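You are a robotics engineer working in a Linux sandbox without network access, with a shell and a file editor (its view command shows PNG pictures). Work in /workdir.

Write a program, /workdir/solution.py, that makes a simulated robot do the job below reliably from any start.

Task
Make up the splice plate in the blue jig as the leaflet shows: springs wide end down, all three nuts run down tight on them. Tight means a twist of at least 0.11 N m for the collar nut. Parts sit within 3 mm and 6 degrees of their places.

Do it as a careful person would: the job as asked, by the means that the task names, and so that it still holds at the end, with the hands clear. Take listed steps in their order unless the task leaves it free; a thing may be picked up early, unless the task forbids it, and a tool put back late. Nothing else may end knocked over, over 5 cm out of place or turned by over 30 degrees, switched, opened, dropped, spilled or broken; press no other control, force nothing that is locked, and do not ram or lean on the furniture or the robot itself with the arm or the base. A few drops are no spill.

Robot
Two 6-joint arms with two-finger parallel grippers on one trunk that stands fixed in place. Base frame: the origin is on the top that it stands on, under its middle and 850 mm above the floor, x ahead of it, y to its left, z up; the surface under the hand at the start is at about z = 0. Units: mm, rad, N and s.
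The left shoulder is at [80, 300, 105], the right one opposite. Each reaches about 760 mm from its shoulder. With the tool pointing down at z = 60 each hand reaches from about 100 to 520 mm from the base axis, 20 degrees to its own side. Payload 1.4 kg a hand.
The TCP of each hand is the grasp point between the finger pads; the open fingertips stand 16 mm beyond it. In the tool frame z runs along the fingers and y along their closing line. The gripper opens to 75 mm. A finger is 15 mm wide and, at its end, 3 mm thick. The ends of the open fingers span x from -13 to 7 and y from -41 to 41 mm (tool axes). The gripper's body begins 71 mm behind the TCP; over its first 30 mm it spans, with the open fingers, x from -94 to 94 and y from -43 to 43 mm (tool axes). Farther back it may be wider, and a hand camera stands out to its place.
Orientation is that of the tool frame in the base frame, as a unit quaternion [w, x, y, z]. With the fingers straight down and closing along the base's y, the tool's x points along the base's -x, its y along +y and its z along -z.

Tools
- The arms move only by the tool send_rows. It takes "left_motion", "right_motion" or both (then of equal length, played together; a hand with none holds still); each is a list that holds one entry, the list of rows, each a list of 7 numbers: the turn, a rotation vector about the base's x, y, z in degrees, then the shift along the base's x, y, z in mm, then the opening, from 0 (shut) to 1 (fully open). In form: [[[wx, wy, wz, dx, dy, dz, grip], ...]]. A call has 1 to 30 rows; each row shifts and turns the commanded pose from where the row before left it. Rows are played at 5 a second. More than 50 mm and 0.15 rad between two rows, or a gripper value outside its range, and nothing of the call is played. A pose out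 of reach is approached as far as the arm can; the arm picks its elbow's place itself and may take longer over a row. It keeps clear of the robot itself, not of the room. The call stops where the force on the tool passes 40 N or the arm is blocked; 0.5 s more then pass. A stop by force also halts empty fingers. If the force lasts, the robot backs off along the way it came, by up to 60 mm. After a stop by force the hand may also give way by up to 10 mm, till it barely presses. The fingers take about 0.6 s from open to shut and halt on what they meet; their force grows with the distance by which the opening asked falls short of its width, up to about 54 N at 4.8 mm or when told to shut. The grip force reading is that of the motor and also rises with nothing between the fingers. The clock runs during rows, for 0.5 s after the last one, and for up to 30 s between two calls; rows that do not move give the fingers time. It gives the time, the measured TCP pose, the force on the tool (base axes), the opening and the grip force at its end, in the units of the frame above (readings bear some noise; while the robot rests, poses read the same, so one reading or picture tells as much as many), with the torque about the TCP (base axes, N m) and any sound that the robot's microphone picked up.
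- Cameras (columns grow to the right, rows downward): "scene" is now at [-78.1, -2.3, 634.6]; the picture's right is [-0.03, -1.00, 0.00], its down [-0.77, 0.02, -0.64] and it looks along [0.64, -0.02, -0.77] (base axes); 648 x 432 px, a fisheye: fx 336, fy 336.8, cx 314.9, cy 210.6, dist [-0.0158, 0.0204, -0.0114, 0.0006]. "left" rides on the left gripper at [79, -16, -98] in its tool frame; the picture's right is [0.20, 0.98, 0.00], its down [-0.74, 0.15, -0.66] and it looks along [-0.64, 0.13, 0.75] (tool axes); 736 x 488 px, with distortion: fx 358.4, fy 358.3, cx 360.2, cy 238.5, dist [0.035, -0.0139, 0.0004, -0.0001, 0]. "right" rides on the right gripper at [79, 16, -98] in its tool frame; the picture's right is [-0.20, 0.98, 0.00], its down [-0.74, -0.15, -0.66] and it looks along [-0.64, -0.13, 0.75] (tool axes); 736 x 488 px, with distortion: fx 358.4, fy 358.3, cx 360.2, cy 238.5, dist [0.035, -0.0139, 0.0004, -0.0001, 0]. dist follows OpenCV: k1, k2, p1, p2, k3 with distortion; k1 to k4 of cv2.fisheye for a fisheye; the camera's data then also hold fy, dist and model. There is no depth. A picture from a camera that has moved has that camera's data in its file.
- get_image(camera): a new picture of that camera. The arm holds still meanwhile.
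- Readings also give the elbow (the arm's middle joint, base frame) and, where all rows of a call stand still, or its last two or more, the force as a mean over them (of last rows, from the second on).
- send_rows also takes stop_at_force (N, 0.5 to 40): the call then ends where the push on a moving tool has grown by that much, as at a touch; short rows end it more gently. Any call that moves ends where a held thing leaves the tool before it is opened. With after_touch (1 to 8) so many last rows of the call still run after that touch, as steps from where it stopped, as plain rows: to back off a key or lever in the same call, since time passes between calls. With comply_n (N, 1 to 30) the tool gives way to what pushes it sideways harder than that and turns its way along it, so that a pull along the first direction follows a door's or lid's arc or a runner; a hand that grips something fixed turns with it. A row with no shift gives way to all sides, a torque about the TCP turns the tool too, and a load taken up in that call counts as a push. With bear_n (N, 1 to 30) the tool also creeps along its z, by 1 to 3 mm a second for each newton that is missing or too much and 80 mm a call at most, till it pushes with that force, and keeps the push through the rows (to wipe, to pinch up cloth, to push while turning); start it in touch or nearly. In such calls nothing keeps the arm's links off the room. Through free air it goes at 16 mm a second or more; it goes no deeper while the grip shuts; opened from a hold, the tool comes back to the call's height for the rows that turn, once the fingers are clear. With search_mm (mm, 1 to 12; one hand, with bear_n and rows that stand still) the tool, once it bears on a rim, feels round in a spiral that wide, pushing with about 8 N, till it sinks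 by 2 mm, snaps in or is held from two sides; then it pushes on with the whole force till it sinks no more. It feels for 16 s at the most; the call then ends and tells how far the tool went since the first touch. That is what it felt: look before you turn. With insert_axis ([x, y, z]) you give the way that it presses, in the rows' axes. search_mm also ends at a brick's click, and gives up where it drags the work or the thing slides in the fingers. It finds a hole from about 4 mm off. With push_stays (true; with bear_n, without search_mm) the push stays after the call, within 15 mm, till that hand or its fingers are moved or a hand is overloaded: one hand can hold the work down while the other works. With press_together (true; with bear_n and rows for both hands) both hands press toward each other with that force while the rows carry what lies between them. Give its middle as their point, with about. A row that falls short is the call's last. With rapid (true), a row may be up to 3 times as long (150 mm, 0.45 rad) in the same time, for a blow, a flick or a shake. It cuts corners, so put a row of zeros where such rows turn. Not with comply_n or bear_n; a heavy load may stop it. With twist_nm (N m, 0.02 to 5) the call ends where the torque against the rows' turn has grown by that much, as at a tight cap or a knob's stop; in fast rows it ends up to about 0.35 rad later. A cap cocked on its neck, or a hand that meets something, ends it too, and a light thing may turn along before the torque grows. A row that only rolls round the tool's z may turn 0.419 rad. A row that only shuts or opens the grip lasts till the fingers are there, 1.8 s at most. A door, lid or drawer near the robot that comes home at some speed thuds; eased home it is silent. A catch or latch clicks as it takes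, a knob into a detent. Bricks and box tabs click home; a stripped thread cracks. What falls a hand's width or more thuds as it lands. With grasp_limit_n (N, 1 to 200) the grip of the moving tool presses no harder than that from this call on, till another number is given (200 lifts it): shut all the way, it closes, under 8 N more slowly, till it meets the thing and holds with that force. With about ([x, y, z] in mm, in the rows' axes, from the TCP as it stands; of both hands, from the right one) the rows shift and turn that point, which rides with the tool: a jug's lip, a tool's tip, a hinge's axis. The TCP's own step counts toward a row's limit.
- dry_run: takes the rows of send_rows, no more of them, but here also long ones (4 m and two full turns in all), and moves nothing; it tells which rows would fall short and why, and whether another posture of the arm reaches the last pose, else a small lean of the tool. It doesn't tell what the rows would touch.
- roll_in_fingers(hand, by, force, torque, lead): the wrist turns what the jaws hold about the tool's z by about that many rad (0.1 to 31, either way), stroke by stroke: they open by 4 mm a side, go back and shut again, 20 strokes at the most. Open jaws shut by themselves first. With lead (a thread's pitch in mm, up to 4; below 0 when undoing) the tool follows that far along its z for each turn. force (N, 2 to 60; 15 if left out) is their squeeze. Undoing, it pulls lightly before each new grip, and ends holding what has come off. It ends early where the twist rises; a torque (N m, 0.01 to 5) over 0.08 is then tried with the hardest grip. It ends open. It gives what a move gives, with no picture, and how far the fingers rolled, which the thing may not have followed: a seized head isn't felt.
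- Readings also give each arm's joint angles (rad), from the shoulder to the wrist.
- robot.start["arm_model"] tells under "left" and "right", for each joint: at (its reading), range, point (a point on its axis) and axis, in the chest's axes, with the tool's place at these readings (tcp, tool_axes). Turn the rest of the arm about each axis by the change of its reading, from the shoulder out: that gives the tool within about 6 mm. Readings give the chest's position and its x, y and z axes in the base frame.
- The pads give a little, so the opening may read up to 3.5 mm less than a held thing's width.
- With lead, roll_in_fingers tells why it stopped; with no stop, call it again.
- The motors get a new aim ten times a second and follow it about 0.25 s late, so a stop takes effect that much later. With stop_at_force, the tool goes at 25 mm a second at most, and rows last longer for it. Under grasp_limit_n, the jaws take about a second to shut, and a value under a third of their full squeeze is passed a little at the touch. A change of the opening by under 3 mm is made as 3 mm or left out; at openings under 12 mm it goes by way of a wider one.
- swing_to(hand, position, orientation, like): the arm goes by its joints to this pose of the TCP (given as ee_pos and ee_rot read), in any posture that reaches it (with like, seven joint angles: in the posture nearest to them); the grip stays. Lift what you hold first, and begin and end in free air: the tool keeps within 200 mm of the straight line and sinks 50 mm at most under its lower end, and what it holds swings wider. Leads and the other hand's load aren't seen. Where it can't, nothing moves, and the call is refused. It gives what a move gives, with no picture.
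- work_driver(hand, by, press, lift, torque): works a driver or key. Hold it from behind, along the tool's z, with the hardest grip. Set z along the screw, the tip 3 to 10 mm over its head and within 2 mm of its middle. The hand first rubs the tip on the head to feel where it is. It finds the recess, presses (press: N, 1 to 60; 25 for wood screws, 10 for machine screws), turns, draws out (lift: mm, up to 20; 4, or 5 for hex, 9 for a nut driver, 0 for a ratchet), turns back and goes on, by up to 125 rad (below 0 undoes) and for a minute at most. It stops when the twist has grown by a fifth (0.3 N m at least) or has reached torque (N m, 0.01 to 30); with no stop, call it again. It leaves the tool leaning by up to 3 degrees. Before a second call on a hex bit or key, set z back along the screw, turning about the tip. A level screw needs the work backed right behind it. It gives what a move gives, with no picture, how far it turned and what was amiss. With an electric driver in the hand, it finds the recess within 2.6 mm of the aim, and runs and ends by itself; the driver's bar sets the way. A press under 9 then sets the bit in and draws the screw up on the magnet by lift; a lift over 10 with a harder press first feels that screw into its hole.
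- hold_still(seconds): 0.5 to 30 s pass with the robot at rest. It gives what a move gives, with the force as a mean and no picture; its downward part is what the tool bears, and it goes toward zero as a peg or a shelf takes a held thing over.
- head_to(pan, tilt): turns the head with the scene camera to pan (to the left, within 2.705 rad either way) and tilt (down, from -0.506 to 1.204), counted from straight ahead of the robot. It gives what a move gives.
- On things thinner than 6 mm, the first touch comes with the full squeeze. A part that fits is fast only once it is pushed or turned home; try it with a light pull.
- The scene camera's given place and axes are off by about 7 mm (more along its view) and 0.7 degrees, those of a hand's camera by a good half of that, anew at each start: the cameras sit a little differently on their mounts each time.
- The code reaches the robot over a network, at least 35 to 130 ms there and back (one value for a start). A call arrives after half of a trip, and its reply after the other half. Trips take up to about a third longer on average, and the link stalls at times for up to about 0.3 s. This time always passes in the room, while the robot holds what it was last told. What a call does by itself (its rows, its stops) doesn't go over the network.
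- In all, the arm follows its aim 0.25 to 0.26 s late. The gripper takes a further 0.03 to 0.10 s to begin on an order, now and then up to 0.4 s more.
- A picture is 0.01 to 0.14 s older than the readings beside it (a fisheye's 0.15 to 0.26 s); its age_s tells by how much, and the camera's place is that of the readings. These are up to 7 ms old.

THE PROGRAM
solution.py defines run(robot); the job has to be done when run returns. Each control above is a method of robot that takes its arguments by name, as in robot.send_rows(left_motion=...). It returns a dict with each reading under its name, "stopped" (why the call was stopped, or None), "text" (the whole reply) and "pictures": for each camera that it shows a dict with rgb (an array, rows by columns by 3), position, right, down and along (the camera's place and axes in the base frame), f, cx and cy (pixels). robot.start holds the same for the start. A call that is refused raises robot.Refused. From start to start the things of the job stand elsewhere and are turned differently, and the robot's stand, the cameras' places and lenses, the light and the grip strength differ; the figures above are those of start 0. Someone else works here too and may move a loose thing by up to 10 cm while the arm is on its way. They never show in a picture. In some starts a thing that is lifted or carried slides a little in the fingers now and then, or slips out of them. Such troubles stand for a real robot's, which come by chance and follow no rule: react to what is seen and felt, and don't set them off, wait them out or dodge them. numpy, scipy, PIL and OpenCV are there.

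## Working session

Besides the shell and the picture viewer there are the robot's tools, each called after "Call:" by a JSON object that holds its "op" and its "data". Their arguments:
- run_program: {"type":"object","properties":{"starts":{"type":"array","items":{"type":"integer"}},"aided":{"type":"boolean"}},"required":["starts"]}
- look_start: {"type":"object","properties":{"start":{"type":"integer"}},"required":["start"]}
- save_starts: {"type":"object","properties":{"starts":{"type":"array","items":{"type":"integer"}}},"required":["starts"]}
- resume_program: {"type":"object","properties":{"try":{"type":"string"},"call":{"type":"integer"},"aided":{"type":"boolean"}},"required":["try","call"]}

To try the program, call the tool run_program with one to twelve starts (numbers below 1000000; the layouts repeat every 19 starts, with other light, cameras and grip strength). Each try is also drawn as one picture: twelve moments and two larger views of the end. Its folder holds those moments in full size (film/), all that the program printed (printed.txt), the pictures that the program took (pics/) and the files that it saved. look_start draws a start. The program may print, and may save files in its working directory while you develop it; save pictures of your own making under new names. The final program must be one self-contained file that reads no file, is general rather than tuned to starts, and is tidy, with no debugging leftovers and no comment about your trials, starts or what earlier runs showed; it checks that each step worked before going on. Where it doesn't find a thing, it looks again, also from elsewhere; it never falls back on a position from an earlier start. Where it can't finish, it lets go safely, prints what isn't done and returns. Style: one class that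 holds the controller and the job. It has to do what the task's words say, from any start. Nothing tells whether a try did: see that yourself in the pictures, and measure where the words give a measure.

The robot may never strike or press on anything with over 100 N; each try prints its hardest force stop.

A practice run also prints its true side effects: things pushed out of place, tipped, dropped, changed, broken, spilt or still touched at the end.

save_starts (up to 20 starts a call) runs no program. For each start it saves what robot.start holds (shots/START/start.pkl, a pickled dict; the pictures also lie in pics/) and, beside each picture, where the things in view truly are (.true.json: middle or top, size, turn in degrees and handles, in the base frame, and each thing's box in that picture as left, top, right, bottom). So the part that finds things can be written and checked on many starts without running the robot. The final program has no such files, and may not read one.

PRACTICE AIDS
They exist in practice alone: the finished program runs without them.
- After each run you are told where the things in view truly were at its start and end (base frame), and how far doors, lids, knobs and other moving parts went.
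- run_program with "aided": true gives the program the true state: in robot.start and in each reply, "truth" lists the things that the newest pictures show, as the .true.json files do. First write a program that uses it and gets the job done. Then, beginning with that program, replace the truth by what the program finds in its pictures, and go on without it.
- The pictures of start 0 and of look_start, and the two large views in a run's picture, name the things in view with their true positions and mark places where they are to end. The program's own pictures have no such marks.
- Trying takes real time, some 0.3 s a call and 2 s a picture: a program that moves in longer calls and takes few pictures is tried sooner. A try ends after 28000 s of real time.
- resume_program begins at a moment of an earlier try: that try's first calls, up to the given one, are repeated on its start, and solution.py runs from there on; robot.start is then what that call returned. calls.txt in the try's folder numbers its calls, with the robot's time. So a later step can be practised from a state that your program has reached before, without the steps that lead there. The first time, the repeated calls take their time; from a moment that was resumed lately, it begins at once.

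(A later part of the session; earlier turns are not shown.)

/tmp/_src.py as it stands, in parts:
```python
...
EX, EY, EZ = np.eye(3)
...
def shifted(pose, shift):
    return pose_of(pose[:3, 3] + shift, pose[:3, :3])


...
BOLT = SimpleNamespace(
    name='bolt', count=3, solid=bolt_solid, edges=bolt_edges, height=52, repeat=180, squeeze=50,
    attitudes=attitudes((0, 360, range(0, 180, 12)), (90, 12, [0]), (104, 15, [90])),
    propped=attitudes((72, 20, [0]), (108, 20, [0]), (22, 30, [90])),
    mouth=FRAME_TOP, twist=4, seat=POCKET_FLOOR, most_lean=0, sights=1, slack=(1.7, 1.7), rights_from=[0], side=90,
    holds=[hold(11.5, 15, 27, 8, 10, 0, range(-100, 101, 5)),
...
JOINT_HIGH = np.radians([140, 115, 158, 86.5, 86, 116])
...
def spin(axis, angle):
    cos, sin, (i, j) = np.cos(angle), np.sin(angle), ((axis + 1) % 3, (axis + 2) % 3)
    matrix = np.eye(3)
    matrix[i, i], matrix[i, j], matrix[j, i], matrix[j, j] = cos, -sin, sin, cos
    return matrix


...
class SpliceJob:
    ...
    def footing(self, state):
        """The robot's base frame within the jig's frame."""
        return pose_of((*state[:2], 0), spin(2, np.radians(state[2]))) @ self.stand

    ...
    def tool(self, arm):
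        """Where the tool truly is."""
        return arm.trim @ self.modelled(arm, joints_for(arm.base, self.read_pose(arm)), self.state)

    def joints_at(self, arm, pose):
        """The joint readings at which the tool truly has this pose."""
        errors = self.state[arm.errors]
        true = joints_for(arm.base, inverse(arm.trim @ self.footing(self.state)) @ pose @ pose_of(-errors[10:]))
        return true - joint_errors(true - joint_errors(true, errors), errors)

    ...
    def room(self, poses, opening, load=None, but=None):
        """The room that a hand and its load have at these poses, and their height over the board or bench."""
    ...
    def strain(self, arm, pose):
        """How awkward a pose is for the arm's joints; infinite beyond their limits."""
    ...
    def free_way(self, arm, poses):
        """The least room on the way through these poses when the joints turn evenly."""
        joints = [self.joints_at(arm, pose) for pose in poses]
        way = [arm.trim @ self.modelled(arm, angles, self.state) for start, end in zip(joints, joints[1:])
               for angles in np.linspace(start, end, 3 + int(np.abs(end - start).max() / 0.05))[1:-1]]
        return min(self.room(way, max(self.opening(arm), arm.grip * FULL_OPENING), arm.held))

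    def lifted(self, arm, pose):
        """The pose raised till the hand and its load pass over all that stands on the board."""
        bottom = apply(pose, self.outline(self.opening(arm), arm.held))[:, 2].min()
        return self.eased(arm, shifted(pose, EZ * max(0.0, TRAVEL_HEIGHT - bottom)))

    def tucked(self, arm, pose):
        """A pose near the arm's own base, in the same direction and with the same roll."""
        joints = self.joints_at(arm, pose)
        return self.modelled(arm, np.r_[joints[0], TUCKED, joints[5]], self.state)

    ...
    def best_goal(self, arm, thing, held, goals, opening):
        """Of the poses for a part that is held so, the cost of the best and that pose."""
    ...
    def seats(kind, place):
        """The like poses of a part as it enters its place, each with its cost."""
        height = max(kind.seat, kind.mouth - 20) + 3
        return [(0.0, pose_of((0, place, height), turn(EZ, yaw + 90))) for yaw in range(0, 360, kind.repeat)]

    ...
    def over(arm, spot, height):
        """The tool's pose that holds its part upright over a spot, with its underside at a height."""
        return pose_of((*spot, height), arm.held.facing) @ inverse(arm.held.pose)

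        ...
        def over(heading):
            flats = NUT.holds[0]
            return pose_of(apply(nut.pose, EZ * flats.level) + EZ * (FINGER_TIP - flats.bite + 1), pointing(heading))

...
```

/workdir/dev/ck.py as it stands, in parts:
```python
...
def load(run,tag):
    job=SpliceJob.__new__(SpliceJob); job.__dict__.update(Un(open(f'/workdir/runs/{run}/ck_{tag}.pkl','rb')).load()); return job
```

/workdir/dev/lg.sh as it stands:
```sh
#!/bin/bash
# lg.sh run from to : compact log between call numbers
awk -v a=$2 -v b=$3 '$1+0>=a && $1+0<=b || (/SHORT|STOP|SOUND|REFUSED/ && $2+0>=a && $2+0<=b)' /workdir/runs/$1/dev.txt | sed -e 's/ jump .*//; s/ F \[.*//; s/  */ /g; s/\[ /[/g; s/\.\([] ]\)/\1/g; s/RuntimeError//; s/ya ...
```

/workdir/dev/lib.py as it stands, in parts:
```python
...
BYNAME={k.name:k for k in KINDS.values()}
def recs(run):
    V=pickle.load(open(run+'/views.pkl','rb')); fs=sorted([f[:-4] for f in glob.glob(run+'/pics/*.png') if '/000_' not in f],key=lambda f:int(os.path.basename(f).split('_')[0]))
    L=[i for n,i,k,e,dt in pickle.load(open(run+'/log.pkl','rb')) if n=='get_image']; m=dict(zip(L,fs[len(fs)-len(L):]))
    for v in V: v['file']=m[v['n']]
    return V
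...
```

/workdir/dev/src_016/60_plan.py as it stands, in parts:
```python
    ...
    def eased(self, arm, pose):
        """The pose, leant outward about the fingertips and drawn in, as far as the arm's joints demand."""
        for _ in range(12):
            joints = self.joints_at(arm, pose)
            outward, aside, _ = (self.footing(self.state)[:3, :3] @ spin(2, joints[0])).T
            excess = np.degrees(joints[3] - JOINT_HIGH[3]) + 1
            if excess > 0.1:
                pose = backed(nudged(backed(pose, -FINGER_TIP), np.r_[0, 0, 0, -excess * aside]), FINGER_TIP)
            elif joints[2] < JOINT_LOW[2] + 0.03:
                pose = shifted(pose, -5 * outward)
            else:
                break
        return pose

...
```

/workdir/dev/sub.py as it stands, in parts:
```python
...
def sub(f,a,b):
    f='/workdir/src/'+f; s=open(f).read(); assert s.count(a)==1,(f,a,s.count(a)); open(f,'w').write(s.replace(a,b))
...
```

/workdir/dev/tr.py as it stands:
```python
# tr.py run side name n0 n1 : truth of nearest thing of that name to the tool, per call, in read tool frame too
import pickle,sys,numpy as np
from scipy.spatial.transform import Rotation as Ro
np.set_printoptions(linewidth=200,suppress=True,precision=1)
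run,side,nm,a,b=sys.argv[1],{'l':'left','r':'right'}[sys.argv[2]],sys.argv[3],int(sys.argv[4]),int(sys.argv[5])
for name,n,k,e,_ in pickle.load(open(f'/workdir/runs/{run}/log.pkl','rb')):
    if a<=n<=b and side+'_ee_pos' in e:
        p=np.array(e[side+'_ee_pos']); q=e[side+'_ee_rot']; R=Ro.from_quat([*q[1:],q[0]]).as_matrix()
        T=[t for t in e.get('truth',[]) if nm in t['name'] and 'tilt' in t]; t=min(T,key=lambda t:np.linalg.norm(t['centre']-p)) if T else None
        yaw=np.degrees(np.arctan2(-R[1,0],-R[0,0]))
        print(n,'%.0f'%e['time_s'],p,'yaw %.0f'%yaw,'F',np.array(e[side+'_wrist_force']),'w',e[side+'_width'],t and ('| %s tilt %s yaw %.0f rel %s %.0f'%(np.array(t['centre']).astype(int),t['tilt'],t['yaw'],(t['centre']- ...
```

```bash
cd /workdir; dev/lg.sh 016_start89 985 1030 | head -30; cd dev; python tr.py 016_start89 r nut 996 1016 2>&1 | tail -30; cd ..; dev/lg.sh 015_start74 1556 1575;  dev/lg.sh 015_start73 880 897
```

```text
 986 t1465 locate 0.81 nut [154.5 -410.8 18.5] lean 0.4 yaw 32 | true [154 -411 19] tilt 0 yaw -147
 990 t1468 adv 4 short 0.3 miss [-0.4 0.5 0.3]
 991 t1470 width 19.8
 995 t1481 load 0.54 d [-0 -0 0 -0 0 -0] nut [-2.5 -95 119 ] lean 0.3 yaw -91 | true [-3 -95 120] tilt 1 yaw 90
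 995 t1481 bolt True bolt [-0.4 -100.7 52 ] lean 0.0 yaw 90 | true [-1 -100 52] tilt 0 yaw -90
1000 t1485 adv 5 short 0.5 miss [-0.1 -0.5 0.5]
1001 t1485 load 0.51 d [-0 -0 -0 -0 -2 -0] nut [-1.1 -100.4 92.7] lean 1.4 yaw -90 | true [-1 -100 93] tilt 1 yaw 91
1006 t1489 adv 5 short 5.4 miss [0.8 -0.3 5.4]
1007 t1492 roll -221 True tool [-2.7 -100.1 97.5] w 19.8
1010 t1498 nut dz 1.1 dyaw 1 nut [-0.3 -101 83.9] lean 0.3 yaw -9 | true [0 -100 84] tilt 0 yaw -129
1014 t1506 roll -244 True tool [-1.1 -99.2 99.2] w 20.1
1017 t1511 nut dz -0.7 dyaw 0 nut [-1.4 -100.5 82.1] lean 0.2 yaw -11 | true [0 -100 82] tilt 0 yaw -12
1022 t1520 roll -243 True tool [0.3 -101.3 97.2] w 20.1
1025 t1526 nut dz 1.1 dyaw -0 nut [-0.2 -101.1 82 ] lean 0.2 yaw -12 | true [0 -100 81] tilt 0 yaw 107
1030 t1535 roll -241 True tool [0.7 -100.9 97.7] w 20.1
996 1482 [217.7 -85.1 124.4] yaw 150 F [0.9 2.  0.6] w 19.8 | [ 225 -100  110] tilt 2 yaw 90 rel [14.6  9.8 13.2] -60 
997 1482 [220.2 -84.5 116.8] yaw 150 F [-0.2  1.4  0.8] w 19.8 | [ 227 -100  103] tilt 1 yaw 91 rel [14.4 10.7 12.5] -59 
998 1483 [221.3 -85.1 110.7] yaw 150 F [0.1 3.2 0.7] w 19.8 | [ 229 -101   97] tilt 1 yaw 91 rel [15.3 10.6 12.3] -59 
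999 1484 [222.6 -83.4 110. ] yaw 150 F [0.5 0.8 0.8] w 19.8 | [230 -99  96] tilt 1 yaw 91 rel [14.9 10.7 12.6] -59 
1000 1485 [221.7 -85.1 106.9] yaw 150 F [0.8 3.4 0. ] w 19.8 | [ 229 -100   93] tilt 1 yaw 91 rel [14.5 10.  12.6] -59 
1002 1486 [221.7 -84.8 105.1] yaw 150 F [1.6 2.5 1.2] w 19.8 | [ 230 -101   91] tilt 1 yaw 91 rel [15.9 10.8 12.7] -59 
1003 1486 [222.6 -84.4 102.7] yaw 150 F [1.5 1.4 2. ] w 19.8 | [ 231 -101   89] tilt 0 yaw 91 rel [16.  11.1 12.4] -59 
1004 1487 [222.3 -85.7  99.5] yaw 150 F [3.2 2.6 0.2] w 19.8 | [ 231 -102   85] tilt 0 yaw 90 rel [16.1 10.6 13.4] -60 
1005 1488 [222.3 -85.3  98.4] yaw 150 F [2.1 2.6 1.2] w 19.8 | [ 231 -102   84] tilt 0 yaw 90 rel [16.3 11.  13.2] -60 
1006 1489 [222.8 -85.6  98. ] yaw 150 F [1.6 1.4 7.4] w 19.8 | [ 231 -102   84] tilt 1 yaw 90 rel [15.7 10.9 12.9] -60 
1007 1492 [219.  -87.8 102.8] yaw -70 F [-1.2 -1.   8.7] w 19.8 | [ 227 -100   84] tilt 1 yaw -129 rel [-16.4   2.8  17. ] -59 
1008 1494 [221.8 -89.3 101. ] yaw -71 F [ 0.3 -1.5  0.7] w 35.7 | [ 230 -100   84] tilt 0 yaw -129 rel [-14.6   3.9  15.6] -58 
1009 1498 [223.1 -85.5  95.7] yaw 170 F [1.3 2.6 1.3] w 35.7 | [ 230 -100   84] tilt 0 yaw -129 rel [ 9.3 14.  10.7] 61 
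1011 1499 [224.4 -83.4  99.6] yaw 173 F [-0.3  1.7 -2.6] w 35.7 | [ 230 -100   84] tilt 0 yaw -129 rel [ 7.7 17.1 14.1] 58 
1012 1500 [221.9 -84.5 100.3] yaw 173 F [-1.  -0.6 -1.5] w 35.7 | [ 230 -100   84] tilt 0 yaw -129 rel [10.2 15.7 14.9] 58 
1013 1502 [221.8 -83.7 101.7] yaw 173 F [0.9 2.1 1.7] w 20.1 | [ 230 -100   84] tilt 0 yaw -129 rel [10.4 16.6 16.2] 58 
1014 1506 [220.5 -86.1 103.6] yaw -69 F [-0.9 -2.5  0.6] w 20.1 | [ 230 -100   82] tilt 1 yaw -11 rel [-18.1   3.   20.4] 58 
1015 1507 [220.5 -86.6 103.6] yaw -70 F [0.1 0.1 1. ] w 36.1 | [ 230 -100   82] tilt 0 yaw -12 rel [-17.5   3.5  20.4] 58 
1016 1511 [219.6 -82.7  97.7] yaw 169 F [0.4 3.4 0.7] w 36.1 | [ 230 -100   82] tilt 0 yaw -12 rel [14.  16.2 14. ] 179 
1556 t2194 width 19.8
1559 t2200 load 0.11 d [0 0 0 0 0 0] nut [-2.4 -97 118.5] lean 0.4 yaw 90 | true [-5 -99 117] tilt 1 yaw -90
1559 t2200 bolt True bolt [0.5 -99.7 52 ] lean 0.0 yaw 90 | true [0 -100 52] tilt 0 yaw 90
1565 t2205 adv 6 short -0.2 miss [-0.2 0.2 -0.2]
1566 t2205 load 0.08 d [0 0 0 0 0 0] nut [-0.1 -98.7 91 ] lean 0.3 yaw 90 | true [-3 -101 89] tilt 1 yaw -90
1570 t2208 adv 4 short 6.6 miss [0.4 -0.2 6.6]
1571 t2212 roll -212 True tool [-1.3 -99.5 98.5] w 19.8
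1574 t2217 nut dz -0.4 dyaw -1 nut [-0.1 -99.8 83.7] lean 0.2 yaw -1 | true [0 -100 83] tilt 0 yaw 60
 885 t1256 adv 6 short -1.0 miss [0.2 -1.2 -1 ]
 886 t1256 load 0.52 d [0 0 -0 -0 -0 -0] nut [0.3 -99.4 90.2] lean 0.7 yaw 150 | true [0 -100 92] tilt 1 yaw 151
 894 t1262 adv 8 short 3.6 miss [-0.7 -0.8 3.6]
 895 t1265 roll -200 True tool [0.9 -93.1 99.6] w 19.8
```

```bash
cd /workdir; cat dev/ck.py; cat dev/plantest.py; cat src/40_arm.py; grep -n "leaflet\|LEAFLET" src/*.py | cut -c1-170
```

```text
from lib import *
class Un(pickle.Unpickler):
    def persistent_load(s,n): return BYNAME[n]
def load(run,tag):
    job=SpliceJob.__new__(SpliceJob); job.__dict__.update(Un(open(f'/workdir/runs/{run}/ck_{tag}.pkl','rb')).load()); return job
from lib import *
from table import table
import time
def things_of(s):
    J=np.array([*JIGS[s],0]); out=[]
    for t in table(s):
        k=KINDS[t['name']]; c=np.array(t['centre'])-J
        Rm=turn(EZ,t['yaw'])
        if t['tilt']>3: Rm=(turn(EX,t['tilt'])@Rm) if t['tilt']<60 else Rm@turn(EX,t['tilt'])
        out.append(SimpleNamespace(kind=k,pose=pose_of(c-Rm[:,2]*k.height/2,Rm),match=1,failures=0))
    return out
def mkjob(s):
    st=pickle.load(open(f'/workdir/shots/{s}/start.pkl','rb'))
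    job=SpliceJob(SimpleNamespace(start=st,Refused=KeyError)); job.stand=pose_of(-np.array([*JIGS[s],0.]))
    for a in job.arms: a.calibrated=not(s==5 and a.side=='right')
    job.loose=things_of(s); return job
if __name__=='__main__':
  for s in map(int,sys.argv[1:]):
    job=mkjob(s); o=''; t0=time.time()
    for kind in (BOLT,PLATE,WASHER,SPRING,NUT):
        T=sorted([t for t in job.loose if t.kind is kind],key=lambda t:-t.pose[1,3]); o+=' | '+kind.name[0].upper()
        for t,place in zip(T,[0] if kind is PLATE else POCKETS):
            o+=' '
            for i in range(5):
                m=job.plan(t,place)
                if m is None: o+='NONE(%d,%d)'%tuple(t.pose[:2,3]); break
                g=m.grip; o+='%s%d'%(g.arm.side[0],g.lean)
                if m.direct:
                    job.loose=without(job.loose,t); t.pose=pose_of((0,place,kind.seat),turn(EZ,90)); job.fitted.append(t); o+=('[%d %d]'%job.stroke_limits(g.arm,place) if kind is NUT else ''); break
                c,goal=job.best_goal(g.arm,t,inverse(g.pose),m.goals_for(g),g.hold.width+11); o+='>(%d,%d t%d)'%(*goal[:2,3],lean_of(goal)+.5)
                if lean_of(goal)<60: goal=pose_of((*goal[:2,3],12),turn(EZ,17))
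                t.pose=goal
    print(s,o,'%.0fs'%(time.time()-t0),flush=True)
# ------------------------------------------------------------------------------------------ arm
# Joint angles: azimuth, shoulder, elbow bend, wrist pitch, wrist yaw, roll.

SHOULDER_OUT, SHOULDER_UP, UPPER_ARM, FOREARM, WRIST_LINK = 20.0, 105.0, 264.05, 252.2, 74.0
ELBOW_KINK = np.radians(13.77)
WRIST_IN_TOOL = np.array([-43.0, 0.0, -167.0])
JOINT_LOW = np.radians([-140, -85, 14, -86, -86, -116])
JOINT_HIGH = np.radians([140, 115, 158, 86.5, 86, 116])
DOWN = np.diag([-1.0, 1.0, -1.0])
STILL = np.zeros(6)
TUCKED = np.radians([-19, 95, 78, 0])
TRAVEL_HEIGHT, APPROACH = 100.0, 55.0
STRIDE, PRESS, MOST_LAG, TOUCH = 2.5, 4.0, 6.0, 6.0
SURVEY = ((-40, 130), (-20, 310), (100, 440), (190, 340), (50, 0),
          (-40, -130), (-20, -330), (100, -250), (110, -430), (200, -340))
LOOKOUTS = np.array([(x, y, 20.0) for x, y in (*SURVEY, *product(range(-110, 280, 40), range(-480, 481, 40)))])
LOOKOUTS = LOOKOUTS[leaflet_solid(LOOKOUTS) > 10]
SWINGS, HEADINGS = (0, 55, -55), range(0, 360, 30)


def arm_points(base, joints):
    """The elbow, the wrist's pitch joint and the wrist's centre."""
    azimuth, shoulder, bend, pitch = joints[:4]
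    slopes = shoulder + np.array([0, bend, bend + ELBOW_KINK + pitch])
    lengths = np.array([UPPER_ARM, FOREARM, WRIST_LINK])
    out = SHOULDER_OUT + np.cumsum(lengths * np.sin(slopes))
    return np.c_[base[0] + out * np.cos(azimuth), base[1] + out * np.sin(azimuth),
                 SHOULDER_UP + np.cumsum(lengths * np.cos(slopes))]


def spin(axis, angle):
    cos, sin, (i, j) = np.cos(angle), np.sin(angle), ((axis + 1) % 3, (axis + 2) % 3)
    matrix = np.eye(3)
    matrix[i, i], matrix[i, j], matrix[j, i], matrix[j, j] = cos, -sin, sin, cos
    return matrix


def tool_pose(base, joints):
    rotation = (spin(2, joints[0]) @ spin(1, joints[1:4].sum() + ELBOW_KINK)
                @ spin(0, joints[4]) @ spin(2, joints[5]))
    return pose_of(arm_points(base, joints)[2] - rotation @ WRIST_IN_TOOL, rotation)


def joints_for(base, pose):
    """The joint angles for a tool pose; beyond reach the elbow comes out straight."""
    wrist = apply(pose, WRIST_IN_TOOL) - [base[0], base[1], SHOULDER_UP]
    azimuth = np.arctan2(wrist[1], wrist[0])
    local = spin(2, -azimuth) @ pose[:3, :3]
    slope = np.arctan2(local[0, 2], local[2, 2]) % (2 * np.pi)
    out = np.hypot(*wrist[:2]) - SHOULDER_OUT - WRIST_LINK * np.sin(slope)
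    up = wrist[2] - WRIST_LINK * np.cos(slope)
    bend = np.arccos(np.clip((out ** 2 + up ** 2 - UPPER_ARM ** 2 - FOREARM ** 2) / (2 * UPPER_ARM * FOREARM), -1, 1))
    shoulder = np.arctan2(out, up) - np.arctan2(FOREARM * np.sin(bend), UPPER_ARM + FOREARM * np.cos(bend))
    return np.array([azimuth, shoulder, bend, slope - shoulder - bend - ELBOW_KINK,
                     np.arcsin(np.clip(-local[1, 2], -1, 1)), np.arctan2(local[1, 0], local[1, 1])])


def pointing(yaw, lean=0.0, sway=0.0):
    """The tool's rotation: fingers down, leaning away from the camera and swayed along their closing line."""
    return spin(2, np.radians(yaw)) @ DOWN @ spin(1, -np.radians(lean)) @ spin(0, np.radians(sway))


def joint_errors(joints, errors):
    """How far the true joint angles are from those read: six offsets, and four joints' sag."""
    slopes = np.cumsum(joints[1:4]) + [0, 0, ELBOW_KINK]
    lever = np.sin(slopes)
    sag = [0, lever[0] + 0.7 * lever[1] - 1, lever[1] - 1 + 0.4 * lever[2], lever[2], np.sin(joints[4]), 0]
    return np.radians(errors[:6] + np.r_[0, errors[6:10], 0] * sag)


ERROR_SIGMAS = np.r_[1.2, 2.0, 2.5, 2.5, 2.0, 3.0, 0.8, 0.8, 0.8, 0.8, 1.5, 1.5, 1.5]

src/10_geometry.py:4:x points to the leaflet, y along the jig and z up. Lengths are in mm, angles in degrees unless
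src/20_shapes.py:68:LEAFLET_FOOT, LEAFLET_BACK, LEAFLET_SIDE, LEAFLET_TOP, LEAFLET_SLOPE = 96.0, 290.0, 210.0, 277.0, 0.506
src/20_shapes.py:71:def leaflet_solid(points):
src/20_shapes.py:73:    front = (LEAFLET_FOOT + LEAFLET_SLOPE * (z - BOARD_TOP) - x) / np.hypot(1, LEAFLET_SLOPE)
src/20_shapes.py:74:    return np.maximum(np.maximum(np.abs(y) - LEAFLET_SIDE, z - LEAFLET_TOP), np.maximum(x - LEAFLET_BACK, front))
src/20_shapes.py:93:    """The rest of the bench, where tools and spare parts lie; beside the leaflet it begins farther out."""
src/20_shapes.py:108:    return edges[(edges[:, 0] < BOARD_X[1] - 1) | (np.abs(edges[:, 1]) > LEAFLET_SIDE + 40)]
src/35_recognise.py:11:            and spot[0] < BOARD_X[1] and leaflet_solid(np.linspace(spot, eye, 20)).min() > 0]
src/35_recognise.py:18:    unscreened = leaflet_solid(np.linspace(points, eye, 20)).min(0) > 0
src/40_arm.py:17:LOOKOUTS = LOOKOUTS[leaflet_solid(LOOKOUTS) > 10]
src/50_job.py:5:    """Drives both arms through the leaflet's steps, checking each with the hand cameras."""
src/50_job.py:141:            return np.min([jig_solid(points), leaflet_solid(points) - 4]
src/60_plan.py:5:        """How near points come to the leaflet, the jig, the wooden rests, the bench's clutter or the robot."""
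src/60_plan.py:7:        return np.min([leaflet_solid(points) - 7, jig_solid(points) - 0.5, rests_solid(points) - 1,
src/60_plan.py:19:        return np.min([fixtures_solid(points), leaflet_solid(points), clutter_solid(points), *plates, *feet], 0)
src/60_plan.py:39:        if leaflet_solid(np.vstack([np.linspace(*links[:2], 6), links[2]])).min() < 48:
src/60_plan.py:80:        """Takes the hand to a pose in free air, round the leaflet if need be."""
src/60_plan.py:122:            if cost < best[0] and leaflet_solid(sight).min() > 5:
src/85_job.py:8:        """The leaflet's steps that remain, in their order."""
```

```bash
cd /workdir; cat src/30_vision.py src/35_recognise.py
```

```text
# --------------------------------------------------------------------------------------- vision

EDGE_WEIGHT, SIZE_DOUBT = 0.5, 0.013
# The weights of a match for a part that does not stand upright.
FALLEN, PROPPED = 0.95, 0.92


def make_view(picture, pose):
    """A picture with its camera's pose and the maps that outlines are matched against."""
    rgb = np.asarray(picture['rgb'], np.float32)
    log = np.log(cv2.GaussianBlur(rgb, (0, 0), 0.7) + 25)
    gx, gy = cv2.Sobel(log, -1, 1, 0, scale=1 / 8), cv2.Sobel(log, -1, 0, 1, scale=1 / 8)
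    energy = (gx * gx + gy * gy).sum(2)
    floor = max(0.02, 3 * np.sqrt(np.median(energy)))
    grain = np.dstack([(gx * gx - gy * gy).sum(2), 2 * (gx * gy).sum(2)]) / (energy + floor ** 2)[..., None]
    return SimpleNamespace(
        pose=pose, log=log, floor=floor, grain=grain, soft_grain=cv2.GaussianBlur(grain, (0, 0), 1.0),
        focal=np.array([picture['f'], picture.get('fy', picture['f'])]),
        centre=np.array([picture['cx'], picture['cy']]),
        dist=np.array(picture.get('dist', np.zeros(5)), float),
        fisheye=picture.get('model') == 'fisheye', clear=np.ones(log.shape[:2], np.uint8))


def camera_pose(picture):
    axes = np.array([picture['right'], picture['down'], picture['along']], float).T
    return pose_of(picture['position'], Rotation.from_matrix(axes).as_matrix())


def project(view, points):
    """The pixels of points; those far outside the field of view land outside the picture."""
    local = apply(inverse(view.pose), points)
    x, y = (local[..., i] / np.maximum(local[..., 2], 1.0) for i in (0, 1))
    r2 = x * x + y * y
    if view.fisheye:
        radius = np.sqrt(r2) + 1e-9
        angle = np.arctan(radius)
        gain = angle * np.polyval(np.r_[view.dist[3::-1], 1], angle ** 2) / radius
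        return np.stack([x * gain, y * gain], -1) * view.focal + view.centre
    k1, k2, p1, p2, k3 = view.dist
    x, y, r2 = np.clip(x, -5, 5), np.clip(y, -5, 5), np.minimum(r2, 2.5)
    gain = 1 + r2 * (k1 + r2 * (k2 + r2 * k3))
    return np.stack([x * gain + 2 * p1 * x * y + p2 * (r2 + 2 * x * x),
                     y * gain + p1 * (r2 + 2 * y * y) + 2 * p2 * x * y], -1) * view.focal + view.centre


def back_project(view, pixel, height):
    """The point at this height that a hand camera sees at a pixel."""
    matrix = np.array([[view.focal[0], 0, view.centre[0]], [0, view.focal[1], view.centre[1]], EZ])
    ideal = cv2.undistortPoints(np.array([[pixel]], float), matrix, view.dist).ravel()
    ray = view.pose[:3, :3] @ np.r_[ideal, 1]
    return view.pose[:3, 3] + ray * (height - view.pose[2, 3]) / min(ray[2], -1e-3)


def sample(image, pixels):
    """The image's values at a two-dimensional array of pixels; zero outside the image."""
    return cv2.remap(image, pixels.astype(np.float32), None, cv2.INTER_LINEAR)


def in_sight(view, pixels):
    column, row = np.round(pixels).astype(int).T
    height, width = view.clear.shape
    inside = (column > 3) & (column < width - 4) & (row > 3) & (row < height - 4)
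    inside[inside] = view.clear[row[inside], column[inside]] > 0
    return inside


def blueness(view):
    return np.clip((view.log[..., 2] - np.maximum(view.log[..., 0], view.log[..., 1]) - 0.08) / 0.25, 0, 1)


def greenness(view):
    red, green, blue = np.moveaxis(view.log, -1, 0)
    return np.clip(np.minimum(green - red - 0.05, green - blue + 0.03) / 0.12, 0, 1)


def steeliness(view):
    warmth = np.clip((view.log[..., 0] - view.log[..., 2] - 0.25) / 0.2, 0, 1)
    return (1 - np.max([greenness(view), blueness(view), warmth], 0)) * view.clear


def trace(view, edges):
    """The edge points in sight, with their pixels and the edges' normals in the picture."""
    pixels = project(view, edges[:, :3])
    seen = in_sight(view, pixels)
    edges, pixels = edges[seen], pixels[seen]
    along = unit(project(view, edges[:, :3] + 0.5 * edges[:, 3:]) - pixels)
    return edges, pixels, np.c_[-along[:, 1], along[:, 0]]


def grain_match(grain, pixels, normals):
    """For each row of pixels, how well the picture's edges run across the normals (-1 to 1)."""
    values = sample(grain, pixels)
    return values[..., 0] * (normals[:, 0] ** 2 - normals[:, 1] ** 2) + values[..., 1] * 2 * normals.prod(1)


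def support(view, edges):
    """How well the edges in sight match the picture: in the mean, and in their worst direction."""
    shown, pixels, normals = trace(view, edges)
    if len(shown) < 8:
        return 0.0, 0.0
    match = grain_match(view.grain, pixels[None], normals)[0]
    weights = (circle(1, 0, 16)[:8, :2] @ normals.T) ** 4
    worst = (weights @ match / (weights.sum(1) + 1)).min()
    return np.array([match.mean(), worst]) * min(1, 0.3 + len(shown) / len(edges))


def find_edges(view, edges, reach, shade=None):
    """Seeks the picture's edge across each edge point, within reach pixels.

    With a shade map the edge must be a step of that map, down toward the right of its direction.
    Returns the points, the distances to the edges found and their gradients by the points' places.
    """
    edges, pixels, normals = trace(view, edges)
    if len(edges) == 0:
        return np.zeros((0, 3)), np.zeros(0), np.zeros((0, 3))
    points = edges[:, :3]
    gradient = np.stack([((project(view, points + 0.2 * axis) - pixels) * normals).sum(1) / 0.2
                         for axis in np.eye(3)], -1)
    offsets = np.arange(-reach - 1.0, reach + 1.1, 0.5 if reach < 6 else 1.0)
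    across = pixels[:, None] + offsets[:, None] * normals[:, None]
    image = view.log if shade is None else shade[..., None]
    ahead, aside = 0.8 * normals[:, None], normals[:, None, ::-1] * [1.1, -1.1]
    rise = sum(sample(image, across + k * aside + ahead) - sample(image, across + k * aside - ahead)
               for k in (-1, 0, 1)) / 4.8
    if shade is None:
        strength, least = np.linalg.norm(rise, axis=2), view.floor
    else:
        strength, least = -np.sign((np.cross(edges[:, 3:], EZ) * gradient).sum(1))[:, None] * rise, 0.08
    before, peak, after = strength[:, :-2], strength[:, 1:-1], strength[:, 2:]
    merit = (np.minimum(peak, 3 * least) * ((peak > before) & (peak >= after) & (peak > least))
             * np.exp(-0.5 * (offsets[1:-1] / (0.7 * reach)) ** 2))
    rows = np.flatnonzero(merit.max(1) > 0)
    best = merit[rows].argmax(1)
    a, b, c = before[rows, best], peak[rows, best], after[rows, best]
    distance = offsets[best + 1] + 0.5 * (offsets[1] - offsets[0]) * (a - c) / (a - 2 * b + c)
    return points[rows], distance, gradient[rows]


def solve_step(found, origin, stiffness, offset, scale):
    """The robust step about origin that brings points onto their edges, and its information.

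    The prior has this stiffness (inverse covariance) and lies at minus offset.
    """
    points, distance, gradient = (np.concatenate(column) for column in zip(*found))
    jacobian = np.c_[gradient, np.radians(np.cross(points - origin, gradient))]
    step = np.zeros(6)
    for _ in range(5):
        weight = EDGE_WEIGHT / max(scale, 1) ** 2 / (1 + ((distance - jacobian @ step) / scale) ** 2) ** 2
        information = jacobian.T * weight @ jacobian
        step = np.linalg.solve(information + stiffness, jacobian.T * weight @ distance - stiffness @ offset)
    return step, information


def fit_pose(views, edges_of, pose, prior, stiffness, reaches=(4, 3, 2, 2)):
    """Refines a pose so that edges_of(view, pose) lies on the pictures' edges."""
    for reach in reaches:
        found = [find_edges(view, edges_of(view, pose), reach) for view in views]
        step, _ = solve_step(found, pose[:3, 3], stiffness, step_between(prior, pose), reach / 2.5)
        pose = nudged(pose, step)
    return pose


def spread(*sigmas, axes=np.eye(3)):
    """The stiffness of a prior with these standard deviations of shift and turn along the axes."""
    frame = np.kron(np.eye(2), axes)
    return frame @ np.diag(1 / np.square(sigmas)) @ frame.T


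def best_shifts(view, edges, shifts, grain, count=1):
    """The shifts of a set of edges that match the picture best, each with its match."""
    shown, pixels, normals = trace(view, edges)
    if len(shown) < max(8, 0.3 * len(edges)):
        return []
    middle = shown[:, :3].mean(0)
    flow = np.stack([project(view, shown[:, :3] + axis) - pixels for axis in np.eye(3)])
    far = project(view, middle + shifts) - project(view, middle)
    near = shifts @ (project(view, middle + np.eye(3)) - project(view, middle))
    moved = pixels + np.tensordot(shifts, flow, 1) + (far - near)[:, None]
    match = grain_match(grain, moved, normals).mean(1)
    best = []
    for _ in range(count):
        index = match.argmax()
        best.append((match[index], shifts[index]))
        match[np.linalg.norm(shifts - shifts[index], axis=1) < 3] = -1
    return best


def shift_grid(radius, step, axes=(EX, EY)):
    line = np.arange(-radius, radius + 1e-6, step) if radius else np.zeros(1)
    grid = np.stack(np.meshgrid(*[line] * len(axes)), -1).reshape(-1, len(axes))
    return grid[np.linalg.norm(grid, axis=1) <= radius + step / 2] @ np.array(axes)


def part_edges(view, kind, pose, screen=None):
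    """The edges of a part at this pose that the view's camera can see."""
    eye = apply(inverse(pose), view.pose[:3, 3])
    edges = kind.edges(eye)
    if kind is not SPRING:
        edges = unhidden(edges, eye, kind.solid, 45)
    edges = placed(pose, edges)
    return edges if screen is None else unhidden(edges, view.pose[:3, 3], screen, 70)


def mean_over(image, region):
    return cv2.filter2D(image, -1, region / region.sum())


def plan_search(view, shades, corners, height, yaws, match_of):
    """The best match and the pose of a flat pattern in maps of a picture, laid out as seen from above."""
    cell = 3.0
    xs, ys = (np.arange(low, high, cell) for low, high in zip(*corners))
    pixels = project(view, np.stack(np.meshgrid(xs, ys, [height], indexing='ij'), -1)[:, :, 0])
    maps, line = [sample(shade, pixels) for shade in shades], np.arange(-55, 56) * cell
    patch = np.stack(np.meshgrid(line, line, [0], indexing='ij'), -1)[:, :, 0]
    best = (0.0, np.eye(4))
    for yaw in yaws:
        match = match_of(patch @ turn(EZ, yaw), *maps)
        row, column = np.unravel_index(match.argmax(), match.shape)
        if match[row, column] > best[0]:
            best = (match[row, column], pose_of((xs[row], ys[column], 0), turn(EZ, yaw)))
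    return best


def jig_in(view):
    """How well a picture from afar shows the jig (1 at best), and its frame within the robot's."""
    def match_of(points, blue, green):
        outside = box(points, 36, 135, -99, 99)
        frames = np.min([box(points, 20, 30, -99, 99, y=y) for y in POCKETS], 0) < 0
        ring = (outside > 3) & (outside < 18)
        return ((mean_over(blue, (outside < 0) & ~frames) - mean_over(blue, ring) - mean_over(blue, frames) / 2)
                * np.sqrt(np.clip(mean_over(green, ring), 0, 1)))

    return plan_search(view, (blueness(view), greenness(view)), ((0, -900), (800, 900)), JIG_TOP - 4,
                       range(-45, 46, 3), match_of)


def plate_in(view, height):
    """How well a picture shows a long steel slab at this height, and its pose."""
    def match_of(points, steel):
        outside = box(points, 125, 24, -99, 99)
        return mean_over(steel, outside < 0) - mean_over(steel, (outside > 3) & (outside < 15))

    match, pose = plan_search(view, [steeliness(view)], ((-200, -560), (290, 560)), height + PLATE.height,
                              range(0, 180, 3), match_of)
    return match, shifted(pose, EZ * height)


def busy_spots(view):
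    """Points about the board where the picture has strong edges in all directions, the busiest first."""
    strong = np.clip((np.linalg.norm(view.grain, axis=2) - 0.45) / 0.3, 0, 1) * view.clear
    grain = view.grain * strong[..., None]
    busy = (cv2.GaussianBlur(np.linalg.norm(grain, axis=2), (0, 0), 11)
            - np.linalg.norm(cv2.GaussianBlur(grain, (0, 0), 11), axis=2))
    peaks = np.argwhere((busy > 0.1) & (busy == cv2.dilate(busy, np.ones((31, 31)))))
    spots = [back_project(view, peak[::-1], 20.0) for peak in sorted(peaks, key=lambda peak: -busy[tuple(peak)])]
    eye = view.pose[:3, 3]
    return [spot for spot in spots if np.linalg.norm(spot - eye) < 350 and about_board(spot) < 0
            and spot[0] < BOARD_X[1] and leaflet_solid(np.linspace(spot, eye, 20)).min() > 0]


def well_seen(view, points):
    """Which of these points a picture shows from near by and with room round them."""
    eye = view.pose[:3, 3]
    framed = np.all([in_sight(view, project(view, points + shift)) for shift in [*shift_grid(25, 25), EZ * 45]], 0)
    unscreened = leaflet_solid(np.linspace(points, eye, 20)).min(0) > 0
    return framed & unscreened & (np.linalg.norm(points - eye, axis=1) < 300)


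def hull_mask(view, things):
    """The part of a picture that these things take up."""
    mask = np.zeros_like(view.clear)
    for thing in things:
        cv2.fillConvexPoly(mask, cv2.convexHull(project(view, points_on(thing)).round().astype(np.int32)), 1)
    return mask


def hushed(view, edges, things):
    """A view in which these known edges and things count for nothing."""
    edges, _, normals = trace(view, edges)
    ends = [project(view, edges[:, :3] + along * edges[:, 3:]).round().astype(int).tolist() for along in (-2, 2)]
    explained = cv2.dilate(hull_mask(view, things), np.ones((7, 7), np.uint8)).astype(np.float32)
    sectors = np.round(np.arctan2(normals[:, 1], normals[:, 0]) * 8 / np.pi) % 8
    for sector in np.unique(sectors):
        band = np.zeros_like(view.clear)
        for index in np.flatnonzero(sectors == sector):
            cv2.line(band, ends[0][index], ends[1][index], 1, 6)
        alike = unit(view.grain) @ [np.cos(sector * np.pi / 4), np.sin(sector * np.pi / 4)]
        explained = np.maximum(explained, band * np.clip((alike - 0.4) / 0.4, 0, 1))
    grain = (view.grain * (1 - explained[..., None])).astype(np.float32)
    return SimpleNamespace(**{**vars(view), 'grain': grain, 'soft_grain': cv2.GaussianBlur(grain, (0, 0), 1.0)})


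def resting(view, kind, rotation, spot, height):
    """The pose of a part that lies at this height, with its middle where the camera sees the spot."""
    pose = pose_of((0, 0, 0), rotation)
    pose[2, 3] = height - lowest(kind, pose)
    centre, ray = middle(kind, pose), spot - view.pose[:3, 3]
    return shifted(pose, spot + ray * (centre[2] - spot[2]) / ray[2] - centre)


def refined(view, kind, pose, sigmas, screen=None, axes=np.eye(3)):
    """A part fitted to the picture from a near pose, with how well it matches (1 at best)."""
    centre = pose_of(EZ * kind.height / 2)

    def edges_of(_view, centred):
        return part_edges(view, kind, centred @ inverse(centre), screen)

    prior, stiffness = pose @ centre, spread(*sigmas, axes=axes)
    pose = fit_pose([view], edges_of, prior, prior, stiffness)
    match = np.mean(support(view, edges_of(view, pose)))
    # A picture tells the distance only by the size, which blur falsifies: lean on the prior for it.
    ray = pose[:3, 3] - view.pose[:3, 3]
    pull = stiffness[:3, :3] @ ray
    pose = shifted(pose, ray * (pull @ (prior - pose)[:3, 3]) / (pull @ ray + 1 / SIZE_DOUBT ** 2))
    return SimpleNamespace(kind=kind, pose=pose @ inverse(centre), match=match, eye=view.pose[:3, 3], failures=0)


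def matches(view, kind, poses, shifts, screen=None):
    """Each pose at the one of these shifts that suits the picture best, the best first."""
    found = [(match, shifted(pose, shift)) for pose in poses
             for match, shift in best_shifts(view, part_edges(view, kind, pose, screen), shifts, view.soft_grain)]
    return [pose for _, pose in sorted(found, key=lambda item: -item[0])]


def best_of(things):
    return max(things, key=lambda thing: thing.match, default=NOTHING)


def merged(sights):
    """The best of several sights of a part, moved to where they agree; each tells little along its line of sight."""
    best = best_of(sights)
    good = [sight for sight in sights if sight.match > max(FAINT, best.match - 0.2)]
    if good:
        rays = [unit((sight.pose[:3, 3] - sight.eye)[:2]) for sight in good]
        weights = [np.eye(2) - 0.92 * np.outer(ray, ray) for ray in rays]
        best.pose[:2, 3] = np.linalg.solve(sum(weights), sum(w @ sight.pose[:2, 3] for w, sight in zip(weights, good)))
    return best


def best_fit(view, kind, poses, shifts, sigmas, screen=None, axes=np.eye(3)):
    """The best fit of a part near one of these poses, shifted by one of these shifts."""
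    return best_of(refined(view, kind, pose, sigmas, screen, axes)
                   for pose in matches(view, kind, poses, shifts, screen)[:3])


def shown_share(view, thing, screen):
    """How much of a thing's outline is in the picture, and hidden neither by the hand nor by a screen."""
    shown = trace(view, part_edges(view, thing.kind, thing.pose, screen))[0]
    return len(shown) / len(part_edges(view, thing.kind, thing.pose))


def is_bare_board(view, thing):
    """Whether the picture shows mostly the green board where a thing should be."""
    return cv2.mean(greenness(view), hull_mask(view, [thing]))[0] > 0.62


def can_rest(kind, pose, height, ground):
    """Whether the ground has this height under a part, and leaves room for it."""
    foot = np.r_[middle(kind, pose)[:2], height - 1]
    return ((ground(foot + shift_grid(6, 6)) < 0).any() and (ground(foot + shift_grid(9, 9) + EZ * 3) > 0).any()
            and ground(apply(pose, skin(kind.edges))).min() > -6.5)


def fits_on(view, kind, roughs, heights, ground, weight):
    """A part fitted from rough poses, set on each of the heights where it can rest; its match is weighted."""
    for rough, height in product(roughs, heights):
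        pose = resting(view, kind, rough[:3, :3], middle(kind, rough), height)
        if can_rest(kind, pose, height, ground):
            tilt = 0.5 if lean_of(pose) % 180 == 0 else 8 if weight == PROPPED else 3
            thing = refined(view, kind, pose, (3, 3, tilt / 4 + 0.7, tilt, tilt, 15))
            thing.pose = resting(view, kind, thing.pose[:3, :3], middle(kind, thing.pose), height)
            thing.match, thing.weight, thing.rough, thing.height = thing.match * weight, weight, rough, height
            points = points_on(thing)
            propped = ground(points[points[:, 2] > height + 6]).min(initial=99) < 5.5
            if ground(points).min() > -6.5 and (propped or weight != PROPPED):
                yield thing


def polished(view, thing, ground):
    """A fitted part after a finer search round it."""
    kind, owns = thing.kind, (0, 90, 180, 270) if thing.kind is SPRING else (0, 30) if thing.kind is NUT else [0]
    poses = [resting(view, kind, turn(EZ, yaw) @ thing.rough[:3, :3] @ turn(EZ, own), middle(kind, thing.pose),
                     thing.height) for yaw, own in product((-30, -15, -6, 0, 6, 15, 30), owns)]
    roughs = matches(view, kind, poses, shift_grid(6, 0.8))[:3]
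    return best_of([thing, *fits_on(view, kind, roughs, [thing.height], ground, thing.weight)])


def recognise(view, spot, kinds, ground, reach=20):
    """The part of one of these kinds that lies at a spot in the picture, in whatever way."""
    around = spot * [1, 1, 0] + shift_grid(36, 9)
    uneven = any(np.ptp(np.sign(ground(around + EZ * (height + 2)))) for height in GROUND_HEIGHTS)
    families = ([(kind, kind.attitudes[0], 1.0) for kind in kinds]
                + [(kind, family, FALLEN) for kind in kinds for family in kind.attitudes[1:]]
                + [(kind, family, PROPPED) for kind in kinds for family in kind.propped if uneven])
    found = []
    for kind, rotations, weight in families:
        if weight == 1 or best_of(found).match < 0.72:
            poses = [resting(view, kind, rotation, spot, BOARD_TOP) for rotation in rotations]
            roughs = matches(view, kind, poses, shift_grid(reach + kind.height / 2.5, 1.5))[:2]
            found.append(best_of(fits_on(view, kind, roughs, GROUND_HEIGHTS, ground, weight)))
    least = max(0.2, best_of(found).match - 0.2)
    found = sorted((thing for thing in found if thing.match > least), key=lambda thing: -thing.match)[:5]
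    found = [polished(view, thing, ground) for thing in found if not is_bare_board(view, thing)]
    # Of fits that match about as well, the one that accounts for more of the picture's edges is right.
    strong = np.clip((np.linalg.norm(view.grain, axis=2) - 0.45) / 0.3, 0, 1) * view.clear
    covered = [strong[hull_mask(view, [thing]) > 0].sum() + 1 for thing in found]
    merits = [thing.match + 0.3 * cover / max(covered) for thing, cover in zip(found, covered)]
    return found[np.argmax(merits)] if found else NOTHING


def find_plate(view):
    """The plate where it lies level in a picture."""
    found = []
    for height in (BATTEN_TOP, STRIP_TOP, BOARD_TOP, FRAME_TOP):
        match, pose = plate_in(view, height)
        if match > 0.35:
            poses = [nudged(pose, np.r_[0, 0, 0, 0, 0, yaw]) for yaw in (-3, 0, 3)]
            plate = best_fit(view, PLATE, poses, shift_grid(13, 1), (3, 3, 1, 0.7, 0.7, 15))
            if plate.kind and abs(fixtures_solid(apply(plate.pose, PLATE_UNDERSIDE)).min()) < 3:
                found.append(plate)
    return best_of(found)
```

```bash
cd /workdir/dev; cat > t94.py <<'EOF'
from ck import *
run='016_start94'
job=load(run,'bolt100'); L=pickle.load(open(f'/workdir/runs/{run}/log.pkl','rb'))
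V={r['n']:r for r in recs('/workdir/runs/'+run)}
e=[l for l in L if l[1]==87][0][3]; job.reading=e
arm=job.arms[0]; arm.grip=0; arm.parked=False
job.loose=[SimpleNamespace(kind=BYNAME[k],pose=p,match=1,failures=0) for k,p in V[89]['loose']]
arm.held=SimpleNamespace(kind=BOLT,pose=V[89]['held'][1],width=10.6)
print(job.tool(arm).round(2), np.degrees(job.joints_at(arm,job.tool(arm))))
_, seat = job.best_goal(arm, arm.held, arm.held.pose, job.seats(BOLT, 100), 22)
arm.held.facing=seat[:3,:3]; goal=job.over(arm,(0,100),68)
print(goal.round(2), np.degrees(job.joints_at(arm,goal)))
def ways_out(pose):
    high = job.lifted(arm, pose)
    back = shifted(high, EX * min(0.0, max(-130.0, 10 - high[0, 3])))
    return [[], [high], [high, back], [high, back, job.tucked(arm, back)], [high, job.tucked(arm, high)]]
start=job.tool(arm)
print(job.room([start,goal],10.6,arm.held))
for i,o in enumerate(ways_out(start)):
  for j,b in enumerate(ways_out(goal)):
    way=o+b[::-1]
    print(i,j,[round(job.strain(arm,p),1) for p in way], round(job.free_way(arm,[start,*way,goal]),1))
for p in ways_out(start)[3]: print(p[:3,3].round(), np.degrees(job.joints_at(arm,p)).round(), job.room([p],10.6,arm.held))
EOF
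OMP_NUM_THREADS=1 python t94.py
```

```text
[[ -1.     0.01   0.02 190.51]
 [  0.01   1.     0.02 270.07]
 [ -0.02   0.02  -1.    77.44]
 [  0.     0.     0.     1.  ]] [20.98 50.31 28.99 83.56 -0.19 20.52]
[[ -0.85  -0.53  -0.    -0.32]
 [ -0.53   0.85   0.01  99.72]
 [ -0.     0.01  -1.   102.69]
 [  0.     0.     0.     1.  ]] [  5.17  -4.59 100.25  68.77  -0.17 -27.37]
(np.float64(7.802924749187611), np.float64(30.516607282387376))
0 0 [] -51.1
0 1 [np.float64(0.0)] -45.3
0 2 [np.float64(0.0), np.float64(0.0)] -45.3
0 3 [np.float64(0.0), np.float64(0.0), np.float64(0.0)] -39.2
0 4 [np.float64(0.0), np.float64(0.0)] -39.2
1 0 [np.float64(0.0)] -33.5
1 1 [np.float64(0.0), np.float64(0.0)] -33.2
1 2 [np.float64(0.0), np.float64(0.0), np.float64(0.0)] -33.2
1 3 [np.float64(0.0), np.float64(0.0), np.float64(0.0), np.float64(0.0)] -26.9
1 4 [np.float64(0.0), np.float64(0.0), np.float64(0.0)] -26.9
2 0 [np.float64(0.0), np.float64(0.0)] -5.7
2 1 [np.float64(0.0), np.float64(0.0), np.float64(0.0)] -5.7
2 2 [np.float64(0.0), np.float64(0.0), np.float64(0.0), np.float64(0.0)] -5.7
2 3 [np.float64(0.0), np.float64(0.0), np.float64(0.0), np.float64(0.0), np.float64(0.0)] -5.7
2 4 [np.float64(0.0), np.float64(0.0), np.float64(0.0), np.float64(0.0)] -5.7
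3 0 [np.float64(0.0), np.float64(0.0), np.float64(0.0)] -5.7
3 1 [np.float64(0.0), np.float64(0.0), np.float64(0.0), np.float64(0.0)] -5.7
3 2 [np.float64(0.0), np.float64(0.0), np.float64(0.0), np.float64(0.0), np.float64(0.0)] -5.7
3 3 [np.float64(0.0), np.float64(0.0), np.float64(0.0), np.float64(0.0), np.float64(0.0), np.float64(0.0)] -5.7
3 4 [np.float64(0.0), np.float64(0.0), np.float64(0.0), np.float64(0.0), np.float64(0.0)] -5.7
4 0 [np.float64(0.0), np.float64(0.0)] -16.4
4 1 [np.float64(0.0), np.float64(0.0), np.float64(0.0)] -16.4
4 2 [np.float64(0.0), np.float64(0.0), np.float64(0.0), np.float64(0.0)] -16.4
4 3 [np.float64(0.0), np.float64(0.0), np.float64(0.0), np.float64(0.0), np.float64(0.0)] -16.4
4 4 [np.float64(0.0), np.float64(0.0), np.float64(0.0), np.float64(0.0)] -16.4
[185. 268. 134.] [21. 26. 56. 62. -0. 20.] (np.float64(-7.278026466236838), np.float64(84.3982005848024))
[ 55. 268. 134.] [30. -0. 89. 56.  3. 29.] (np.float64(50.40209303463504), np.float64(84.3982005848024))
[-63. 210. 173.] [ 30. -19.  95.  78.  -0.  29.] (np.float64(56.025975478184364), np.float64(123.81698044283519))
```

```bash
cd /workdir/dev; cat sub.py; cat > ed.py <<'EOF'
from sub import *
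sub('60_plan.py', """        for _ in range(12):
            joints = self.joints_at(arm, pose)
            outward, aside, _ = (self.footing(self.state)[:3, :3] @ spin(2, joints[0])).T
            excess = np.degrees(joints[3] - JOINT_HIGH[3]) + 1
""", """        for _ in range(30):
            joints = self.joints_at(arm, pose)
            outward, aside, _ = (self.footing(self.state)[:3, :3] @ spin(2, joints[0])).T
            excess = min(2.0, np.degrees(joints[3] - JOINT_HIGH[3]) + 1)
""")
EOF
python ed.py; OMP_NUM_THREADS=1 python t94.py | tail -21
```

```text
import re
def sub(f,a,b):
    f='/workdir/src/'+f; s=open(f).read(); assert s.count(a)==1,(f,a,s.count(a)); open(f,'w').write(s.replace(a,b))
def func(f,name,text,indent='    '):
    """replaces a whole function/method (with its decorator)"""
    f='/workdir/src/'+f; s=open(f).read()
    m=re.search(r'^(%s@\w+.*\n)?%sdef %s\(.*?(?=^\n+%s(def |@|# -)|^\n\n\S|\Z)'%(indent,indent,name,indent),s,flags=re.S|re.M) if False else None
    L=s.split('\n'); i=[k for k,l in enumerate(L) if l.startswith(f'{indent}def {name}(')]; assert len(i)==1,(f,name); i=i[0]; j=i+1
    while j<len(L) and (not L[j].strip() or L[j].startswith(indent+' ')): j+=1
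    while not L[j-1].strip(): j-=1
    if L[i-1].startswith(indent+'@'): i-=1
    new=text.strip('\n').split('\n') if text else []
    if not text: j+=1 if indent else 2
    open(f,'w').write('\n'.join(L[:i]+new+L[j:]))
1 2 [np.float64(4.8), np.float64(0.0), np.float64(0.0)] -37.7
1 3 [np.float64(4.8), np.float64(0.0), np.float64(0.0), np.float64(0.0)] -28.7
1 4 [np.float64(4.8), np.float64(0.0), np.float64(0.0)] -28.7
2 0 [np.float64(4.8), np.float64(0.0)] 3.0
2 1 [np.float64(4.8), np.float64(0.0), np.float64(0.0)] 3.0
2 2 [np.float64(4.8), np.float64(0.0), np.float64(0.0), np.float64(0.0)] 3.0
2 3 [np.float64(4.8), np.float64(0.0), np.float64(0.0), np.float64(0.0), np.float64(0.0)] 3.0
2 4 [np.float64(4.8), np.float64(0.0), np.float64(0.0), np.float64(0.0)] 3.0
3 0 [np.float64(4.8), np.float64(0.0), np.float64(0.0)] 3.0
3 1 [np.float64(4.8), np.float64(0.0), np.float64(0.0), np.float64(0.0)] 3.0
3 2 [np.float64(4.8), np.float64(0.0), np.float64(0.0), np.float64(0.0), np.float64(0.0)] 3.0
3 3 [np.float64(4.8), np.float64(0.0), np.float64(0.0), np.float64(0.0), np.float64(0.0), np.float64(0.0)] 3.0
3 4 [np.float64(4.8), np.float64(0.0), np.float64(0.0), np.float64(0.0), np.float64(0.0)] 3.0
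4 0 [np.float64(4.8), np.float64(0.0)] -13.6
4 1 [np.float64(4.8), np.float64(0.0), np.float64(0.0)] -13.6
4 2 [np.float64(4.8), np.float64(0.0), np.float64(0.0), np.float64(0.0)] -13.6
4 3 [np.float64(4.8), np.float64(0.0), np.float64(0.0), np.float64(0.0), np.float64(0.0)] -13.6
4 4 [np.float64(4.8), np.float64(0.0), np.float64(0.0), np.float64(0.0)] -13.6
[188. 269. 135.] [21. 41. 31. 82. -0. 20.] (np.float64(1.5470092085743943), np.float64(86.1998912597123))
[ 58. 269. 135.] [29. 10. 77. 68.  1. 28.] (np.float64(39.70506666129945), np.float64(86.1998912597123))
[-61. 207. 173.] [ 29. -19.  95.  78.  -0.  28.] (np.float64(55.96632913991499), np.float64(123.7905123296647))
```

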